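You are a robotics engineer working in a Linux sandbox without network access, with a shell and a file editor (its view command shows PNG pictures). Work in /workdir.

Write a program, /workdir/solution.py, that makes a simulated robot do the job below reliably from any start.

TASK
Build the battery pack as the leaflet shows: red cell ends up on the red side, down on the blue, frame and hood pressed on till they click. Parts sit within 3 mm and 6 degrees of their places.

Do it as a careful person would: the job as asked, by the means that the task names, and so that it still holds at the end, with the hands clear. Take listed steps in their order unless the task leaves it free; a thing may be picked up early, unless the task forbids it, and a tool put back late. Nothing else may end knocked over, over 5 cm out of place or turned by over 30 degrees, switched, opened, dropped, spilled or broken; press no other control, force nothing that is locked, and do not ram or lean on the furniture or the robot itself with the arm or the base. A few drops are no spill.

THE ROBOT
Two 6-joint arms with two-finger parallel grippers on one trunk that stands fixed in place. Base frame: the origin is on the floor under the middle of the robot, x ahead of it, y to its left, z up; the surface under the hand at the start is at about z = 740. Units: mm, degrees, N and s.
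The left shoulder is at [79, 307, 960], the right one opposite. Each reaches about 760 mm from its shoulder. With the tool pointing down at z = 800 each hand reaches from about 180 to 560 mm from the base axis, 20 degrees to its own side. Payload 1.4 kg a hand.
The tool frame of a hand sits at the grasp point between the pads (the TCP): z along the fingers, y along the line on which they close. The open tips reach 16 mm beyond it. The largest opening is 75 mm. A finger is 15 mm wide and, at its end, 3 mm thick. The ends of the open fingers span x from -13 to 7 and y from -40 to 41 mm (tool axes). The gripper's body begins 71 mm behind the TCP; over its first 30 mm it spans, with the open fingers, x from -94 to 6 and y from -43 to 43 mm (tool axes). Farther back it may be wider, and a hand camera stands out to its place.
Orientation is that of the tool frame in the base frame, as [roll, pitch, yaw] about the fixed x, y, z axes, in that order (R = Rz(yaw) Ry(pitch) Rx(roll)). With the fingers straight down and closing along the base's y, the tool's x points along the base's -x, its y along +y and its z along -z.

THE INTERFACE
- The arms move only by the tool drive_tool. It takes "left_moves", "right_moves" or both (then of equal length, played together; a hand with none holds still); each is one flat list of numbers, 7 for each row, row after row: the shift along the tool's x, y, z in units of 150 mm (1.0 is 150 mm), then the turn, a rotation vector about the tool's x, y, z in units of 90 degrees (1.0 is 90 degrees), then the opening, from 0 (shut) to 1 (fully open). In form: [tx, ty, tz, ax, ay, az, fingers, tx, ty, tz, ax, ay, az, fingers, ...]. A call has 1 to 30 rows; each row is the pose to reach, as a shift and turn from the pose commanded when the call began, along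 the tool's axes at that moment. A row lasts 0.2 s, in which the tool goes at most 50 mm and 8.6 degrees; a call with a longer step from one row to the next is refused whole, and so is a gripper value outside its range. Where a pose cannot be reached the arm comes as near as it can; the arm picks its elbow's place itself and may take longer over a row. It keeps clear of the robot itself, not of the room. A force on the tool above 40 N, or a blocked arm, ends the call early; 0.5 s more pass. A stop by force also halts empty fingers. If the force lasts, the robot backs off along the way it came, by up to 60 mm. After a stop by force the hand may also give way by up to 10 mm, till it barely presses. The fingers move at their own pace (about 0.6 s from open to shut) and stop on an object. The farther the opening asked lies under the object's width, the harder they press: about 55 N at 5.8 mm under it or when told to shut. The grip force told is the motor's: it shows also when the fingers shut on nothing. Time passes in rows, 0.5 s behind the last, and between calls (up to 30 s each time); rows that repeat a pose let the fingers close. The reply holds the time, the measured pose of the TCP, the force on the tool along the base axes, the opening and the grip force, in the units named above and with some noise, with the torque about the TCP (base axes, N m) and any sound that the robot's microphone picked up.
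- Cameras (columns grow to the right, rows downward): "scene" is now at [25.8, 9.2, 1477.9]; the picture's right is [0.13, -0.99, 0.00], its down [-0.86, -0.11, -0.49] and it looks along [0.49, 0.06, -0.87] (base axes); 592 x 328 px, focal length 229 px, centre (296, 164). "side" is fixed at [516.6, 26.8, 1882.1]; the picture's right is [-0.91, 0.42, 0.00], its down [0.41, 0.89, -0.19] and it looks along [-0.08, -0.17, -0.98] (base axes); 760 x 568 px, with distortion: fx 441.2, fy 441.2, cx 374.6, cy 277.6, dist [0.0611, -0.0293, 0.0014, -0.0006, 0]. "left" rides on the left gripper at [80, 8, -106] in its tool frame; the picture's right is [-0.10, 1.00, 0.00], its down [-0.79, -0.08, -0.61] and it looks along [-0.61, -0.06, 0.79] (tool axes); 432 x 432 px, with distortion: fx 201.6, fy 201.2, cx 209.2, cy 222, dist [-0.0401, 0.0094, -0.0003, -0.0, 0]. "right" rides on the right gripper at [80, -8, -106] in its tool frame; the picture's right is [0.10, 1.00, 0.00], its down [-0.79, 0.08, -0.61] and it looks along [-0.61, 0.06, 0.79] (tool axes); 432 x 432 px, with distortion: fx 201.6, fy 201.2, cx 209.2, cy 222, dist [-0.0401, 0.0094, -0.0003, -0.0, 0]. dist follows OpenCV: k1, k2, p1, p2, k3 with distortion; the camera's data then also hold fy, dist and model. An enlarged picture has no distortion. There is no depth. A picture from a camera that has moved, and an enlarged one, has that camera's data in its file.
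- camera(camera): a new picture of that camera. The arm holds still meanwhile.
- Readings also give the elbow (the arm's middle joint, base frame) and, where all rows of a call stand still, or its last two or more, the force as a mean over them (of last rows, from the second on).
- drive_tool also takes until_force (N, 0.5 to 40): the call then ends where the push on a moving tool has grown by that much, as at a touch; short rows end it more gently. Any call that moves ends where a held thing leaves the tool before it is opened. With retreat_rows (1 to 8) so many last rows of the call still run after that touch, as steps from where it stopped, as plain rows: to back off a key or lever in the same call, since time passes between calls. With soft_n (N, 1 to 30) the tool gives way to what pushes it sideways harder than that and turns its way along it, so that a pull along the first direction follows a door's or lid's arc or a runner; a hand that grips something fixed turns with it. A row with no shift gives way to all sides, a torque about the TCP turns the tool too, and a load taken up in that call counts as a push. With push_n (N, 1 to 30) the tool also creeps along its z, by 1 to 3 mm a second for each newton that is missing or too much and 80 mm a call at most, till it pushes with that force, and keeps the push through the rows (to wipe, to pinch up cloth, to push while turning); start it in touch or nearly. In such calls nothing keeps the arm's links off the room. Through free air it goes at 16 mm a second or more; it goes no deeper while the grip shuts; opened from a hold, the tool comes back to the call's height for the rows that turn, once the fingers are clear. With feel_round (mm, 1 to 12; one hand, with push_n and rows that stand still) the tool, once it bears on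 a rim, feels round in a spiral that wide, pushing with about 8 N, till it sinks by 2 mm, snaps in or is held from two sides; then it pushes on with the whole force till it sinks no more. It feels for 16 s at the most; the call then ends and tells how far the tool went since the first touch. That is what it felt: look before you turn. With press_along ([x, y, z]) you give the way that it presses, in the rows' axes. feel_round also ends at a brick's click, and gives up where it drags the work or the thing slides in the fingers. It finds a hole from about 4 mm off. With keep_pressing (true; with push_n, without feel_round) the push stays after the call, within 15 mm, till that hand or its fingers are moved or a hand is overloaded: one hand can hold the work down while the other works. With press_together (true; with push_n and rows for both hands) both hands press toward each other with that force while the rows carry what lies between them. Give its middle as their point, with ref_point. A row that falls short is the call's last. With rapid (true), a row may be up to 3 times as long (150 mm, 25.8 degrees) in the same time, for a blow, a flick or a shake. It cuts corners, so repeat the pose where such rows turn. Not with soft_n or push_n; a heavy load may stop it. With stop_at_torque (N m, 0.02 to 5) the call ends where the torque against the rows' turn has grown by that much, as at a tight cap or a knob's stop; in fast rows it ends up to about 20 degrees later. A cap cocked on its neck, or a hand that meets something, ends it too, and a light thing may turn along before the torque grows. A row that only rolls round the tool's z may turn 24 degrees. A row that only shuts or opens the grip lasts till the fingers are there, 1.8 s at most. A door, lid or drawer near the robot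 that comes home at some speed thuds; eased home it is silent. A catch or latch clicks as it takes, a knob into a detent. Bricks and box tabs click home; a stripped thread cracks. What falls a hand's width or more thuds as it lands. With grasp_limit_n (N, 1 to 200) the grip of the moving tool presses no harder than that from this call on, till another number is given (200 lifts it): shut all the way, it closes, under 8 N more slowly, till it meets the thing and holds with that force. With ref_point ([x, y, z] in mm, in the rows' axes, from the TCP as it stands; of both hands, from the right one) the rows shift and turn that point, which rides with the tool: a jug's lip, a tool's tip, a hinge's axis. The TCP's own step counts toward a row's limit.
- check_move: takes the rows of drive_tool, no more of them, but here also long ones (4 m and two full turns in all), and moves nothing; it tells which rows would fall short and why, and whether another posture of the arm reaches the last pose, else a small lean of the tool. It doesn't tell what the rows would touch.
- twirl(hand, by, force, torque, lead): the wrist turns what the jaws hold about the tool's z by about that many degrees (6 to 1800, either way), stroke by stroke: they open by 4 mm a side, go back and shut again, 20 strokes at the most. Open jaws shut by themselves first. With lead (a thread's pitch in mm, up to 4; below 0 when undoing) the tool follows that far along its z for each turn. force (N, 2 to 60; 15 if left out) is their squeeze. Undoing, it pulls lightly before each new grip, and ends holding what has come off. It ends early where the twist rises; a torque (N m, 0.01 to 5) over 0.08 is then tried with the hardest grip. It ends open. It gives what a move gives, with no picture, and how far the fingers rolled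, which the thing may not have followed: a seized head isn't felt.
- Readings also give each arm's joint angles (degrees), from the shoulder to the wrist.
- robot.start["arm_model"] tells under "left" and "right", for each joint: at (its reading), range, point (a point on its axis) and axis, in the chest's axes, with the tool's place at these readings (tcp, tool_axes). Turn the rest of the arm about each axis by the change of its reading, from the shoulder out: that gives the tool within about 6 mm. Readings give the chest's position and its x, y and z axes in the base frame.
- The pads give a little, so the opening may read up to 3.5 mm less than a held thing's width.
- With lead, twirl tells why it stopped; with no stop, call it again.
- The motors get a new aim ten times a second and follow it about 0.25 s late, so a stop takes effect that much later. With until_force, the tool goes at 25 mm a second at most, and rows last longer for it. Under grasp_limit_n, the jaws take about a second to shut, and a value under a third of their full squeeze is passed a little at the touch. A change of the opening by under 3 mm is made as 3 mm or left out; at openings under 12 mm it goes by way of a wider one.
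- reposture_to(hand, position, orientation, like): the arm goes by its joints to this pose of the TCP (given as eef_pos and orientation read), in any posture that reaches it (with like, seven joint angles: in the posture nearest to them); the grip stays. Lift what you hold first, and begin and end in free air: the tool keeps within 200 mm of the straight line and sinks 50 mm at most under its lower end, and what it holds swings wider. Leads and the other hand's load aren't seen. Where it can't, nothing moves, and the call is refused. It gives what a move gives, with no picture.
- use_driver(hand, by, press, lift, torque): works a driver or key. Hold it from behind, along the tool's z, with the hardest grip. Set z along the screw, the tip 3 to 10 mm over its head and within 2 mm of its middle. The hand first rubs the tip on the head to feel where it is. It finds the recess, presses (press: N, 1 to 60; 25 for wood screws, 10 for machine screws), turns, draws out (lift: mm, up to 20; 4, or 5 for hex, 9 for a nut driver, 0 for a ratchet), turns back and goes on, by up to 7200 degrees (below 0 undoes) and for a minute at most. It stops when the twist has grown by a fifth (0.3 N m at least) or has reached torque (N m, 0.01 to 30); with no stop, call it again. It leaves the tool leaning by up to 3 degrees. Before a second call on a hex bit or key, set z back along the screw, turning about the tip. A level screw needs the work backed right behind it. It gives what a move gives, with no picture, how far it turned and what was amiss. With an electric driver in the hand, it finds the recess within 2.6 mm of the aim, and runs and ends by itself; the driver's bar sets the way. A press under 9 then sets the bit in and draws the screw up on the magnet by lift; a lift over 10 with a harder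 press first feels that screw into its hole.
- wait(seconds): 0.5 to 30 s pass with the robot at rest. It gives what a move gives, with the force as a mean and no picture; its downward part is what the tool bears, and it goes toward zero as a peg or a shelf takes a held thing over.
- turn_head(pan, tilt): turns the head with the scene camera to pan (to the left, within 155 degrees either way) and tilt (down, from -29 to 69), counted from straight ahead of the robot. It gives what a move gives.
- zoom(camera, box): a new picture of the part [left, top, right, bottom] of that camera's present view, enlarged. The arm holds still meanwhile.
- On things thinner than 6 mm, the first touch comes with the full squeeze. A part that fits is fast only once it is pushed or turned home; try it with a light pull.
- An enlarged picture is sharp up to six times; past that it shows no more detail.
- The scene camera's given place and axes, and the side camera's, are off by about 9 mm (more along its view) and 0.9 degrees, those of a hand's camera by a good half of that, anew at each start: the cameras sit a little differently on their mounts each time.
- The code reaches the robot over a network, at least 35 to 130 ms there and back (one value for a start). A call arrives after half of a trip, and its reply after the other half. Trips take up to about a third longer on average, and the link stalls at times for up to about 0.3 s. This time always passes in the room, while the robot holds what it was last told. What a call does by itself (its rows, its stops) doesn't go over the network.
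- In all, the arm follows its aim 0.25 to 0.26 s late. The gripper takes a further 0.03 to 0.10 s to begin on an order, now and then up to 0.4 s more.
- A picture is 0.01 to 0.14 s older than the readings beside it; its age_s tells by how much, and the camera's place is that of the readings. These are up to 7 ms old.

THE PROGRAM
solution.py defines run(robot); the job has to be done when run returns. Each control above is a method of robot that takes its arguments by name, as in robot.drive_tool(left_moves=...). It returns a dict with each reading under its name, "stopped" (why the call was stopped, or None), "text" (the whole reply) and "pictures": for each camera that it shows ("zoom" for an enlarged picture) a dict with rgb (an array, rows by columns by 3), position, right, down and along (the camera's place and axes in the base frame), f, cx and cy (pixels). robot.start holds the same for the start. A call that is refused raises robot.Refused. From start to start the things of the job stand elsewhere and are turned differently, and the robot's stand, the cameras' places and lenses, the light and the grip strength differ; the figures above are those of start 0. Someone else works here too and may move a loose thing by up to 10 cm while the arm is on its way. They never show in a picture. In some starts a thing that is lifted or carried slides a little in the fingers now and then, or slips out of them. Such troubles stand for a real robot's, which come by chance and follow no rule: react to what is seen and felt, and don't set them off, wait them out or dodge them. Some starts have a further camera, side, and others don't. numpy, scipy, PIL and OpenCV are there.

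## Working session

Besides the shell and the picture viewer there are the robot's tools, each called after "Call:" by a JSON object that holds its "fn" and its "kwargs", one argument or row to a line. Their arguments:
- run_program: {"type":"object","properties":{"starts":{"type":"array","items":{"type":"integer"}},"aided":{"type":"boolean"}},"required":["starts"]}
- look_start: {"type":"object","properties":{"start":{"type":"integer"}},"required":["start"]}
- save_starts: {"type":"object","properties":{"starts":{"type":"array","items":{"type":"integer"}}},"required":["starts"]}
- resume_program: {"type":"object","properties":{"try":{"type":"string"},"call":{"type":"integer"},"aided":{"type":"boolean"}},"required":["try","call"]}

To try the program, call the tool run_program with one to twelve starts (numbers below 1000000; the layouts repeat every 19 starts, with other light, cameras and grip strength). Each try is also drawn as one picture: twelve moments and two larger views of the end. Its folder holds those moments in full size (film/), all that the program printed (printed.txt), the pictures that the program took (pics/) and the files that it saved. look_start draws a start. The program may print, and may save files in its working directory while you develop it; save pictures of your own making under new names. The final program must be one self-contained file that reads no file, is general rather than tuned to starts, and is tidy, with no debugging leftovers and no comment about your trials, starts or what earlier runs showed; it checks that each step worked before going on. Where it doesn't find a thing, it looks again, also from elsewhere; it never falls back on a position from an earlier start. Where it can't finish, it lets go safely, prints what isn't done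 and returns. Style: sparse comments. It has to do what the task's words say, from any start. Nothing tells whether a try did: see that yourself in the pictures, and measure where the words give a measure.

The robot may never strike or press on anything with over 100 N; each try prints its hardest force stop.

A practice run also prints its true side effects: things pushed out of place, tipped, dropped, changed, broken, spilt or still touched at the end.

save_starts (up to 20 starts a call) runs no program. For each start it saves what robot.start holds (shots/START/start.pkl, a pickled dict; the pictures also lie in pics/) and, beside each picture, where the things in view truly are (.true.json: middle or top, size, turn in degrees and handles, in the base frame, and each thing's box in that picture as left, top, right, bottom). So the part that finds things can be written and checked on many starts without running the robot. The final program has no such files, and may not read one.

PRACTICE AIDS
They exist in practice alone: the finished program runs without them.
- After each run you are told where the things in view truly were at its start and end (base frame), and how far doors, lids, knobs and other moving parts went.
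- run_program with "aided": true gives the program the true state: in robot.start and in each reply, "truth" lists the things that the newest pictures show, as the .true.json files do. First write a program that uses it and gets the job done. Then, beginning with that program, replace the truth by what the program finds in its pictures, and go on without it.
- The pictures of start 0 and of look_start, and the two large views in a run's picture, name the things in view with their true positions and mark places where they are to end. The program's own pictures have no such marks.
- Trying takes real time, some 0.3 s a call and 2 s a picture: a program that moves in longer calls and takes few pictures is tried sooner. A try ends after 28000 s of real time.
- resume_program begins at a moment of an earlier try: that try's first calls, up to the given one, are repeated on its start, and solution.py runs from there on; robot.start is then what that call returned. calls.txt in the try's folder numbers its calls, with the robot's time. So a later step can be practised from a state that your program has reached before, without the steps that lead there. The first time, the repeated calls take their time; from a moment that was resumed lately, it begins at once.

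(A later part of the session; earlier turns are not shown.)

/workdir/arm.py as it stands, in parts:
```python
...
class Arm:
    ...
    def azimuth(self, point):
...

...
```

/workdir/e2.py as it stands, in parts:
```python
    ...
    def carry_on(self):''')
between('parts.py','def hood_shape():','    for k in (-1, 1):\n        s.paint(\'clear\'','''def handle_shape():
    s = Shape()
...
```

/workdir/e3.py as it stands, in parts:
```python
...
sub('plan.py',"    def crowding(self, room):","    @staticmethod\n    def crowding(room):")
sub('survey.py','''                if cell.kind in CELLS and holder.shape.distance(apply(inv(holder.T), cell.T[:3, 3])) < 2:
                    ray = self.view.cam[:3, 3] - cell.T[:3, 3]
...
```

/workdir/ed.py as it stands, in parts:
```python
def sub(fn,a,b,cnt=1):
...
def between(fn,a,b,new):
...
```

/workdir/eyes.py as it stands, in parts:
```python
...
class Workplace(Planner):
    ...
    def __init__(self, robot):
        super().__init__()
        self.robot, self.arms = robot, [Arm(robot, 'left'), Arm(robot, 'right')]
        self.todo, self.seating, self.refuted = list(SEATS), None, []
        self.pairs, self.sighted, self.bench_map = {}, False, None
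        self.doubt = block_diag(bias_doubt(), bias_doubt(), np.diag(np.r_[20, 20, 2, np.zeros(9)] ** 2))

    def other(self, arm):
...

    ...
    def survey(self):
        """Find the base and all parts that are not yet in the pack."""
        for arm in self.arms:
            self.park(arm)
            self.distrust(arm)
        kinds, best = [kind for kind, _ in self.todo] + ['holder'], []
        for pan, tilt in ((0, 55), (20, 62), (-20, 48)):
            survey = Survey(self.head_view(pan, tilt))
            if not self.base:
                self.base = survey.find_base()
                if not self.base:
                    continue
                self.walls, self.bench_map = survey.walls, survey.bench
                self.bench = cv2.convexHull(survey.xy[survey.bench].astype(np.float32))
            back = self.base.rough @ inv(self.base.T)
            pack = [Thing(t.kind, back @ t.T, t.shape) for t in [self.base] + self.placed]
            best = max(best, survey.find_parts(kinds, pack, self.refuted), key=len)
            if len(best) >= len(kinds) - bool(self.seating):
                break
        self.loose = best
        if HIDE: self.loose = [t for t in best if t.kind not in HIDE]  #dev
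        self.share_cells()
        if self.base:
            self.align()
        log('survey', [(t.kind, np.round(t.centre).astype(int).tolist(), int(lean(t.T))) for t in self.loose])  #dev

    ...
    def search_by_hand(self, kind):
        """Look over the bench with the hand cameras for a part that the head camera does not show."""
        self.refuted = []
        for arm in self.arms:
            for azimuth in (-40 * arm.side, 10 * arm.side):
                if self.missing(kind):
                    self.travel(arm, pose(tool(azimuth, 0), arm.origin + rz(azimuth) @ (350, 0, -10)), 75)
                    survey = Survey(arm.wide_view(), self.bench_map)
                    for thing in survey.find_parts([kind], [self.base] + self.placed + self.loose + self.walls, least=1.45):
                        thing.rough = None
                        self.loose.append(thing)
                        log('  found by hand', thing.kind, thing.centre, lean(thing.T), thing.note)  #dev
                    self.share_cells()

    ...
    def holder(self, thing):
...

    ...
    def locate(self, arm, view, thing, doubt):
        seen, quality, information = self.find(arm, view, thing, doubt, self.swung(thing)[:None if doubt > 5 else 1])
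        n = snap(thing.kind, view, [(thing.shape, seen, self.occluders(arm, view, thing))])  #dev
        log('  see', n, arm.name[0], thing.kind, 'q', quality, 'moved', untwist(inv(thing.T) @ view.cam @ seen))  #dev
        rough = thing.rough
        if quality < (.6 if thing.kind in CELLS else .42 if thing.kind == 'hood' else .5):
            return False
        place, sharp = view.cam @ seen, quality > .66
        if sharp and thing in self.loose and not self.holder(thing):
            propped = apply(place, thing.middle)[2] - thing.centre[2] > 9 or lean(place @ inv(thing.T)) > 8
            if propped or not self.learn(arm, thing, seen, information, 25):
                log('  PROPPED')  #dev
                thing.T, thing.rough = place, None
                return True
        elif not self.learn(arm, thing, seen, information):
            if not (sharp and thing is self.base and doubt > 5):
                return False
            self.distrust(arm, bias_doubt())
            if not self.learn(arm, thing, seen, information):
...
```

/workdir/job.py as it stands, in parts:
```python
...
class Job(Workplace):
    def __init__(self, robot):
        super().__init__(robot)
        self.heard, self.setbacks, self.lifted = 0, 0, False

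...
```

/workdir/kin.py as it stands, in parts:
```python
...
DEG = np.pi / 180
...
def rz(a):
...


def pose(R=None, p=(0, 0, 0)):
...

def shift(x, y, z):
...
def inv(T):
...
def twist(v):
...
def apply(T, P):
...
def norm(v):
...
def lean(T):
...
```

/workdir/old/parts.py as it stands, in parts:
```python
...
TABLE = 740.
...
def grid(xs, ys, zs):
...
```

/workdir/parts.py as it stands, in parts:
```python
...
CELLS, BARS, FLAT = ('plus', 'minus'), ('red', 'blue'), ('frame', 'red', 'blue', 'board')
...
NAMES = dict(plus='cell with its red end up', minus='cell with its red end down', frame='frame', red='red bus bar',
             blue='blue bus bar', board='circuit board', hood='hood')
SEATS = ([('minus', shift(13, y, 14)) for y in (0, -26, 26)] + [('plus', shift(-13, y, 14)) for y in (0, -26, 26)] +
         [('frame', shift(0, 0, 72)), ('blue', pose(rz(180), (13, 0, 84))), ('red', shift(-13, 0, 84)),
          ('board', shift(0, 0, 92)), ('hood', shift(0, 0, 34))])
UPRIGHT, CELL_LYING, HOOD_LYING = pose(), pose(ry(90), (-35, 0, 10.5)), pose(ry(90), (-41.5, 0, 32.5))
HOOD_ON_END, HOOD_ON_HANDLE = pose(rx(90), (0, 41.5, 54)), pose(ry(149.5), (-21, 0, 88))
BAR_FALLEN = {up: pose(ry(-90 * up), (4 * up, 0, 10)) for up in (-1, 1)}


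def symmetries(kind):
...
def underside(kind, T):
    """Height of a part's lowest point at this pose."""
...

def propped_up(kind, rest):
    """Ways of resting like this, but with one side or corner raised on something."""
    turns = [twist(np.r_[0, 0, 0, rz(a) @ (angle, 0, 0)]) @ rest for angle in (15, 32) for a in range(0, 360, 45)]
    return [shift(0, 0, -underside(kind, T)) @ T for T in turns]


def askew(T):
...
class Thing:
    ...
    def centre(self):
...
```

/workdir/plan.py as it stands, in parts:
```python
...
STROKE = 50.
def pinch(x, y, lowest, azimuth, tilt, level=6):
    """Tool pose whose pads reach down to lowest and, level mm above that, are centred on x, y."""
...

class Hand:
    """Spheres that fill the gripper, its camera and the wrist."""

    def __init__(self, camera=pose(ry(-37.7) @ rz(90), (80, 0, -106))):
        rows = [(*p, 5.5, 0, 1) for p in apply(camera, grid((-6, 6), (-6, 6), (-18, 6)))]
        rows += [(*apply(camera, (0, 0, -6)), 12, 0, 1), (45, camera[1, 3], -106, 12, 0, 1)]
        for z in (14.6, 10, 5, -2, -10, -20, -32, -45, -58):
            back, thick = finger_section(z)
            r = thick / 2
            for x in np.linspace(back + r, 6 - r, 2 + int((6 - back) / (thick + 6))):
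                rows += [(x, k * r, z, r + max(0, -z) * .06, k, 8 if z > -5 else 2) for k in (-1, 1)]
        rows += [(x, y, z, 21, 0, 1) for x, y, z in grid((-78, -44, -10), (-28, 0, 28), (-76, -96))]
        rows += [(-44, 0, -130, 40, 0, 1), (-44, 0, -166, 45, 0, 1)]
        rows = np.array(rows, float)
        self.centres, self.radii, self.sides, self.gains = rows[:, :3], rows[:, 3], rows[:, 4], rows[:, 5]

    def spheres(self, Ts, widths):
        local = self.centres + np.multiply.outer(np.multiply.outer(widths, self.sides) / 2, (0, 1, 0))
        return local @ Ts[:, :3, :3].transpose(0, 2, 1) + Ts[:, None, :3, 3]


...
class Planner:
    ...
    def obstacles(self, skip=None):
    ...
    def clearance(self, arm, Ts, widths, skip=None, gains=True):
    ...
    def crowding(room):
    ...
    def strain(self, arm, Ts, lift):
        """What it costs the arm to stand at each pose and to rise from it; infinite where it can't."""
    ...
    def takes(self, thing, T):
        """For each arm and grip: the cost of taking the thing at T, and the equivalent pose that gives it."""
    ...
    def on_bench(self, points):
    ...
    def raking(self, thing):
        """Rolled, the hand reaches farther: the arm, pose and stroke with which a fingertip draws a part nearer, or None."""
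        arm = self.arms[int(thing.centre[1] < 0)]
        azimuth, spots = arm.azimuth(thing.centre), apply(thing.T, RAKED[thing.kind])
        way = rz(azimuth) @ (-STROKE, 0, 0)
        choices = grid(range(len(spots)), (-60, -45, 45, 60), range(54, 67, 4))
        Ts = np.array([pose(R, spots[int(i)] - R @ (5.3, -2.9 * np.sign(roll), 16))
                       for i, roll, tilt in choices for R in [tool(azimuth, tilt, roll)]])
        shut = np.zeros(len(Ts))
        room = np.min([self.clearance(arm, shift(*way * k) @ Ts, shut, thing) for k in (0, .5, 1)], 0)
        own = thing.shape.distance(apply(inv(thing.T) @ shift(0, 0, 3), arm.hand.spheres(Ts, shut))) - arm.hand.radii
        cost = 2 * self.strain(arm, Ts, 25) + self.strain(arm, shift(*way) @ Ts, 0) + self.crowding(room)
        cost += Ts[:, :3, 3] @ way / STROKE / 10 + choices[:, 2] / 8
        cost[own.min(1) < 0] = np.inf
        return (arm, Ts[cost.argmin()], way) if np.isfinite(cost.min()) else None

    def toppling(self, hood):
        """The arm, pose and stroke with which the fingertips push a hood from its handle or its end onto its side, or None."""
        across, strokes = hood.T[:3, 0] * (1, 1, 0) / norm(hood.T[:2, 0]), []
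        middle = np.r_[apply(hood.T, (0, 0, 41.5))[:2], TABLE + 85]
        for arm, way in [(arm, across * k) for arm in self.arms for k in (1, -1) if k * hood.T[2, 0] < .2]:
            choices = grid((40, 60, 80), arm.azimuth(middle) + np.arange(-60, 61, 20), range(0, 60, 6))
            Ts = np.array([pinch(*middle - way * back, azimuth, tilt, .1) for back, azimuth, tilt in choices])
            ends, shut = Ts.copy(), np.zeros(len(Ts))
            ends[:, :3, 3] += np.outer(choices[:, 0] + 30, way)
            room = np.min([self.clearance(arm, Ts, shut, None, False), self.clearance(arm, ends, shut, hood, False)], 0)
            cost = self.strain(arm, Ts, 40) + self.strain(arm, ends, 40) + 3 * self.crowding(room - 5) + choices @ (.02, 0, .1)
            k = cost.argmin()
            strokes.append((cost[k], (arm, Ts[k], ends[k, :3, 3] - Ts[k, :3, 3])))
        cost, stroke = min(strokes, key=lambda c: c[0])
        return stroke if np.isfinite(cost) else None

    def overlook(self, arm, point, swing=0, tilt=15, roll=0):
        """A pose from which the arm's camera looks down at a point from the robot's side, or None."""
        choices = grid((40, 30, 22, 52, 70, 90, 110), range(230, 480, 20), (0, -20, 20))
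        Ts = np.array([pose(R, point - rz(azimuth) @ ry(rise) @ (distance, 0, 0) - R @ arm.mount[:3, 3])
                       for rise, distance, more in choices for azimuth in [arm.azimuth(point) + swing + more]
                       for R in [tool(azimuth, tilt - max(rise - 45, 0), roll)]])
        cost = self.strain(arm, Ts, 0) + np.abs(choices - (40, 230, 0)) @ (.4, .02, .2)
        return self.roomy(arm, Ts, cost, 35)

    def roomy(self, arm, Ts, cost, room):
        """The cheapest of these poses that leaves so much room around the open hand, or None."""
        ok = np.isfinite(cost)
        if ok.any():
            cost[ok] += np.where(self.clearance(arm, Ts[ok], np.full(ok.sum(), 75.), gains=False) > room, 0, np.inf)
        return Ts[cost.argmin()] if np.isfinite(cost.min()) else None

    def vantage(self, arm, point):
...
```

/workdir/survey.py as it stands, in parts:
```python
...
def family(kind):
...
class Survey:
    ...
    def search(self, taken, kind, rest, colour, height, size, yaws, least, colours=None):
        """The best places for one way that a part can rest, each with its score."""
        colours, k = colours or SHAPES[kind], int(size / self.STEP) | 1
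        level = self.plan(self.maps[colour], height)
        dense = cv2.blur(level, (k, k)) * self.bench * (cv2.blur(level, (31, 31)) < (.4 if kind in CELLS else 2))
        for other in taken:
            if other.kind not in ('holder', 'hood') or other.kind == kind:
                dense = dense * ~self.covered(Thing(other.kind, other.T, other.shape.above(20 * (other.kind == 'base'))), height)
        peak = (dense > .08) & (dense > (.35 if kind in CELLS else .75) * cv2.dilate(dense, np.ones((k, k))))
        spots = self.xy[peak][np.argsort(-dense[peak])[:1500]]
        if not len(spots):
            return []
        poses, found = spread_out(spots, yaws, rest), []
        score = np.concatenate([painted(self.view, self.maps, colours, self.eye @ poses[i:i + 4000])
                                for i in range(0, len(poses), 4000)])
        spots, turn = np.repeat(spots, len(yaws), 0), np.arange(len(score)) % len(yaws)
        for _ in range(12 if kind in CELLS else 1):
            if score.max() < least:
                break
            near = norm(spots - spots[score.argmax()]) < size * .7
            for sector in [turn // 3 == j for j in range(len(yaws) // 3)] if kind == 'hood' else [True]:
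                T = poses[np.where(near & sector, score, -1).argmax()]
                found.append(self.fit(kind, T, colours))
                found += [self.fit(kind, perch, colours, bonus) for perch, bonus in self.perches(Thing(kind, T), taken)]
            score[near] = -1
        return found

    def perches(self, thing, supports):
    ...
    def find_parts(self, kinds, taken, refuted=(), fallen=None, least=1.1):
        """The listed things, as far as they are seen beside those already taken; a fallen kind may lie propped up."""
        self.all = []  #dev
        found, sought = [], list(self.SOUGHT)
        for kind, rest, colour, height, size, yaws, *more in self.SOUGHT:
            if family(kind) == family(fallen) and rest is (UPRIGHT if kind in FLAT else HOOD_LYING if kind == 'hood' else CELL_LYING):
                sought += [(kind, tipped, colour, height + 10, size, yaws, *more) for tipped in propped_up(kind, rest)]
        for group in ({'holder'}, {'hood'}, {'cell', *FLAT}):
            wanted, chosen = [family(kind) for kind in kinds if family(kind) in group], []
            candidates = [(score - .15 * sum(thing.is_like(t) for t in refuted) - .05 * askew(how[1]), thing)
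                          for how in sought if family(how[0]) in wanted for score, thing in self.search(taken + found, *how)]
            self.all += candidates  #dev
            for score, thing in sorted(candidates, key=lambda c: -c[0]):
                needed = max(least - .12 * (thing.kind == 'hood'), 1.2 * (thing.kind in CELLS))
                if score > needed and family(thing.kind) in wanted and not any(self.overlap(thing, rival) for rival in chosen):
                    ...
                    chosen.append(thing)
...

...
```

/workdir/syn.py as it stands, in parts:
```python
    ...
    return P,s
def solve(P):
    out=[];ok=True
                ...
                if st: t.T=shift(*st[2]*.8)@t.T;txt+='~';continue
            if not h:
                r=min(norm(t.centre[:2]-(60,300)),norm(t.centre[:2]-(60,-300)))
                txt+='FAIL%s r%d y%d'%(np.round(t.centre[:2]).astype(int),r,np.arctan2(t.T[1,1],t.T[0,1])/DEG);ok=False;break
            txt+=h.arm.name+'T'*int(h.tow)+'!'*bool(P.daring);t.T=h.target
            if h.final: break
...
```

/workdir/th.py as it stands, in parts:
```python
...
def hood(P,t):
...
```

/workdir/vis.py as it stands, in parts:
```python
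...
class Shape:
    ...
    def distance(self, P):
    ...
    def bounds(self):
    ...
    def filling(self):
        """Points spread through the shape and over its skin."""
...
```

```bash
cd /workdir && cat > e_.py <<'EOF'
from ed import *
sub('survey.py',"""            score[near] = -1
        return found
""","""            score[near] = -1
        return [(score - .05 * askew(rest), thing) for score, thing in found if askew(thing.T) == askew(rest)]
""")
sub('survey.py'," - .05 * askew(how[1]), thing)",", thing)")
between('survey.py',"        for kind, rest, colour, height, size, yaws, *more in self.SOUGHT:","        for group in (","""        for kind, rest, colour, height, *more in self.SOUGHT:
            if family(kind) == family(fallen) and rest is LOWEST[kind]:
                sought += [(kind, tipped, colour, height + 10, *more) for tipped in propped_up(kind)]
""")
sub('parts.py',"""def propped_up(kind, rest):
    \"\"\"Ways of resting like this, but with one side or corner raised on something.\"\"\"
    turns = [twist(np.r_[0, 0, 0, rz(a) @ (angle, 0, 0)]) @ rest for angle in (15, 32) for a in range(0, 360, 45)]
""","""def propped_up(kind):
    \"\"\"Ways to lie with one side or corner raised on something.\"\"\"
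    turns = [twist(np.r_[0, 0, 0, rz(a) @ (angle, 0, 0)]) @ LOWEST[kind] for angle in (15, 32) for a in range(0, 360, 45)]
""")
sub('parts.py',"""for up in (-1, 1)}
""","""for up in (-1, 1)}
LOWEST = {kind: CELL_LYING if kind in CELLS else HOOD_LYING if kind == 'hood' else UPRIGHT for kind in NAMES}
""")
sub('eyes.py',"""            best = max(best, survey.find_parts(kinds, pack, self.refuted), key=len)
""","""            best = max(best, survey.find_parts(kinds, pack, self.refuted, kinds[0] if self.setbacks else None), key=len)
""")
sub('eyes.py',"""                    for thing in survey.find_parts([kind], [self.base] + self.placed + self.loose + self.walls, least=1.45):
""","""                    for thing in survey.find_parts([kind], [self.base] + self.placed + self.loose + self.walls, (), kind, 1.45):
""")
sub('eyes.py',"self.todo, self.seating, self.refuted = list(SEATS), None, []","self.todo, self.seating, self.refuted, self.setbacks = list(SEATS), None, [], 0")
sub('job.py',"self.heard, self.setbacks, self.lifted = 0, 0, False","self.heard, self.misses, self.lifted = 0, 0, False")
sub('eyes.py',"""        if sharp and thing in self.loose and not self.holder(thing):
            propped = apply(place, thing.middle)[2] - thing.centre[2] > 9 or lean(place @ inv(thing.T)) > 8
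""","""        if (sharp or askew(thing.T)) and thing in self.loose and not self.holder(thing):
            propped = askew(thing.T) or apply(place, thing.middle)[2] - thing.centre[2] > 9 or lean(place @ inv(thing.T)) > 8
""")
between('plan.py',"    def toppling(self","    def overlook(","""    def pushing(self, thing, end, way, runs):
        \"\"\"The cost, and the arm, pose and stroke, of a push with the shut fingertips that runs this way to its end.\"\"\"
        strokes = []
        for arm in self.arms:
            choices = grid(arm.azimuth(end) + np.arange(-60, 61, 20), range(-18, 60, 6), 0)
            ends = np.array([pinch(*end, azimuth, tilt, .1) for azimuth, tilt, _ in choices])
            for run in runs:
                Ts, cost = shift(*way * -run) @ ends, self.strain(arm, ends, 40) + run / 50 + np.abs(choices[:, 1]) / 10
                cost += self.strain(arm, Ts, 40)
                ok = np.isfinite(cost)
                if ok.any():
                    stops = [(Ts[ok], None), (shift(0, 0, 40) @ Ts[ok], None), ((Ts[ok] + ends[ok]) / 2, thing), (ends[ok], thing)]
                    room = np.min([self.clearance(arm, stop, np.zeros(ok.sum()), skip, False) for stop, skip in stops], 0)
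                    cost[ok] += 3 * self.crowding(room - 2)
                strokes.append((cost.min(), (arm, Ts[cost.argmin()], way * run)))
        return min(strokes, key=lambda c: c[0])

    def toppling(self, hood):
        \"\"\"The stroke that pushes a hood from its handle or its end onto its side, or None.\"\"\"
        across = hood.T[:3, 0] * (1, 1, 0) / norm(hood.T[:2, 0])
        middle = np.r_[apply(hood.T, (0, 0, 41.5))[:2], TABLE + 85]
        return cheapest(self.pushing(hood, middle + across * k * 30, across * k, (70, 90, 110))
                        for k in (1, -1) if k * hood.T[2, 0] < .2)

    def shoving(self, thing):
        \"\"\"The stroke that slides and turns a part toward open bench and a good grip, or None.\"\"\"
        points, low = apply(thing.T, thing.shape.filling()), max(underside(thing.kind, thing.T), TABLE)
        spread = points[:, :2].var(0).sum()
        others = [other for other, _ in self.obstacles(thing) if other not in self.loose or other.kind not in FLAT]
        crowd, strokes = [other for other, _ in self.obstacles(thing)], []

        def gap(move, things):
            return min(other.shape.distance(apply(inv(other.T) @ move, points)).min() for other in things)
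        for angle, side, _ in grid(range(0, 360, 30), (-.7, 0, .7), 0):
            way, line = rz(angle) @ (1, 0, 0), grid(range(-90, 1, 3), side * spread ** .5, (5, 15, 25, 35)) @ rz(angle).T
            line += np.r_[thing.centre[:2], low]
            touch = line[thing.shape.distance(apply(inv(thing.T), line)) < 4]
            turn = -STROKE * side / (1 + side ** 2) / spread ** .5 / DEG
            move = shift(*thing.centre + way * STROKE / (1 + side ** 2)) @ pose(rz(turn)) @ shift(*-thing.centre)
            if len(touch) and gap(move, others) > min(gap(pose(), others), 0) and self.on_bench(apply(move, points)):
                end = np.r_[(touch[0] + way * STROKE)[:2], low + (20 if thing.kind == 'hood' else 3.5)]
                cost, stroke = self.pushing(thing, end, way, STROKE + np.array([10, 25, 45]))
                if np.isfinite(cost):
                    cost += 2 * min(self.takes(thing, move @ thing.T)[0].min(), 30) - min(gap(move, crowd), 30) / 2
                    strokes.append((cost + norm(np.abs(apply(move, thing.centre)[:2]) - (430, 250)) / 10, stroke))
        return cheapest(strokes)

""")
sub('plan.py',"""class Hand:
""","""def cheapest(choices):
    cost, choice = min(choices, key=lambda c: c[0], default=(np.inf, None))
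    return choice if np.isfinite(cost) else None


class Hand:
""")
sub('plan.py',"""        return (arm, Ts[cost.argmin()], way) if np.isfinite(cost.min()) else None
""","""        return cheapest(zip(cost, [(arm, T, way) for T in Ts]))
""")
sub('plan.py',"""        return Ts[cost.argmin()] if np.isfinite(cost.min()) else None
""","""        return cheapest(zip(cost, Ts))
""")
sub('syn.py',"""            if not h:
""","""            if not h:
                st=P.shoving(t)
                if st and k<5: t.T=pushed(t,*st);txt+='^';continue
""")
sub('syn.py',"def solve(P):","""def pushed(t,arm,T,way):
    T0=t.T.copy();pts=apply(t.T,t.shape.filling());c2=np.ptp(t.shape.bounds(),axis=0);c2=(c2[np.abs(t.T[2,:3])<.8]**2).sum()/12;u=way/norm(way)
    for d in np.arange(0,norm(way),1.):
        S=arm.hand.spheres((shift(*u*d)@T)[None],[0.])[0]
        for _ in range(3):
            g=t.shape.distance(apply(inv(T0),S))-arm.hand.radii
            if g.min()>0: break
            c=apply(T0,t.middle);r=(S[g.argmin()]-c)*(1,1,0);v=(c2*u+(r@u)*r)/(c2+r@r);w=np.cross(r,u)[2]/(c2+r@r)
            T0=shift(*c+v*.6)@pose(rz(w*.6/DEG))@shift(*-c)@T0
    return T0
def solve(P):""")
EOF
PYTHONPATH=. python3 e_.py; for s in 13 35 54 58 84; do python3 syn.py $s $((s+1)); done; cat tt.py
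```

```text
13 (630, 10) 7s mi:L mi:L mi:L pl:L pl:L pl:L fr:L bl:R>R re:R bo:L ho:^R
35 (580, 10) 6s mi:L mi:L mi:L pl:L pl:L pl:L fr:R bl:R re:FAIL[222 109] r250 y167 bo:L ho:L
54 (680, 60) 6s mi:L mi:L mi:L pl:L pl:L pl:L fr:L bl:L re:R>L bo:R>L ho:^R
58 (630, 160) 6s mi:L mi:L mi:L pl:L pl:L pl:L fr:L bl:L re:L bo:L ho:^L
84 (580, -40) 30s mi:R mi:R mi:L pl:L pl:L pl:L fr:L bl:R re:R bo:^^^^^FAIL[ 236 -158] r226 y169 ho:R
# tt.py SEED N : fallen hoods (on handle / on end / upright)
from tp import *
rng=np.random.default_rng(int(sys.argv[1]))
for n in range(int(sys.argv[2])):
    L=int(rng.integers(19));P=world(L);t=[t for t in P.loose if t.kind=='hood'][0]
    P.loose=[u for u in P.loose if u is t or u.kind=='holder']
    for kind,seat in SEATS[:10]: P.placed.append(Thing(kind,P.base.T@seat))
    how=n%3;rest=(HOOD_ON_HANDLE,HOOD_ON_END,UPRIGHT)[how]
    while 1:
        t.T=pose(rz(rng.uniform(0,360)),(rng.uniform(330,640),rng.uniform(-450,100),740))@rest
        if min(u.shape.distance(apply(inv(u.T),t.centre)) for u,_ in P.obstacles(t))>70: break
    txt='';seat=SEATS[-1][1];xy=t.centre[:2].round();t0=time.time()
    for j in range(6):
        if lean(t.T)>120:
            r=P.toppling(t)
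            if not r: txt+='FAIL';break
            txt+='TOPPLE%s way %.0f '%(ik(r[0].foot,r[1])[0].round(),norm(r[2]));t.T=t.T@inv(rest)@shift(-48,0,0)@HOOD_LYING;continue
        for depth,P.daring in ((0,0),(2,0),(2,3.5)):
            h=P.plan(t,seat,depth)
            if h: break
        if not h: txt+='FAIL';break
        txt+=f'{h.arm.name}w{h.width:.0f}({h.cost:.0f}){"!"*int(P.daring>0)} ';t.T=h.target;P.daring=0
        if h.final: break
    print(L,['handle','end','up'][how],xy,txt,'%.0fs'%(time.time()-t0),flush=True)
```

```bash
cd /workdir && ls && wc -l *.py
```

```text
__pycache__
arm.py
bd.py
bs.py
build.py
cal.py
cal2.py
cal3.py
d.py
dev.py
dist.py
dr.py
e1.py
e2.py
e3.py
e_.py
ed.py
eyes.py
gd.py
gd2.py
gd3.py
hl.py
hl2.py
job.py
kin.py
lagd.py
lay.py
lg
lint.py
mont.py
old
parts.py
pics
pl.py
plan.py
qd.py
runs
shots
sm.py
solution.py
start0
survey.py
sv.py
syn.py
syn1.py
syn_a.txt
syn_b.txt
t11.py
t12.py
tb.py
tc.py
tf.py
th.py
th2.py
thd.py
tl.py
tl2.py
tp.py
tq.py
tq2.py
tq_a.txt
tq_b.txt
tr.py
trace_.py
ts.py
tt.py
vis.py
wq.py
x1.py
x2.py
x3.py
x4.py
x5.py
x6.py
xb.sh
xbegin.py
   231 arm.py
    10 bd.py
    18 bs.py
     9 build.py
    28 cal.py
    15 cal2.py
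    14 cal3.py
     8 d.py
    29 dev.py
    16 dist.py
    14 dr.py
   264 e1.py
   133 e2.py
    47 e3.py
   113 e_.py
     7 ed.py
   354 eyes.py
    26 gd.py
    19 gd2.py
    27 gd3.py
     6 hl.py
    10 hl2.py
   456 job.py
   121 kin.py
     8 lagd.py
    10 lay.py
    24 lint.py
    12 mont.py
   225 parts.py
     9 pl.py
   458 plan.py
     7 qd.py
    18 sm.py
  2239 solution.py
   198 survey.py
    12 sv.py
    62 syn.py
    14 syn1.py
    10 t11.py
     5 t12.py
    18 tb.py
    15 tc.py
    22 tf.py
    18 th.py
    13 th2.py
    13 thd.py
    12 tl.py
    13 tl2.py
    32 tp.py
    21 tq.py
    24 tq2.py
    18 tr.py
    17 trace_.py
    11 ts.py
    24 tt.py
   254 vis.py
    11 wq.py
    14 x1.py
    26 x2.py
    22 x3.py
    12 x4.py
    19 x5.py
    51 x6.py
    14 xbegin.py
  5980 total
```

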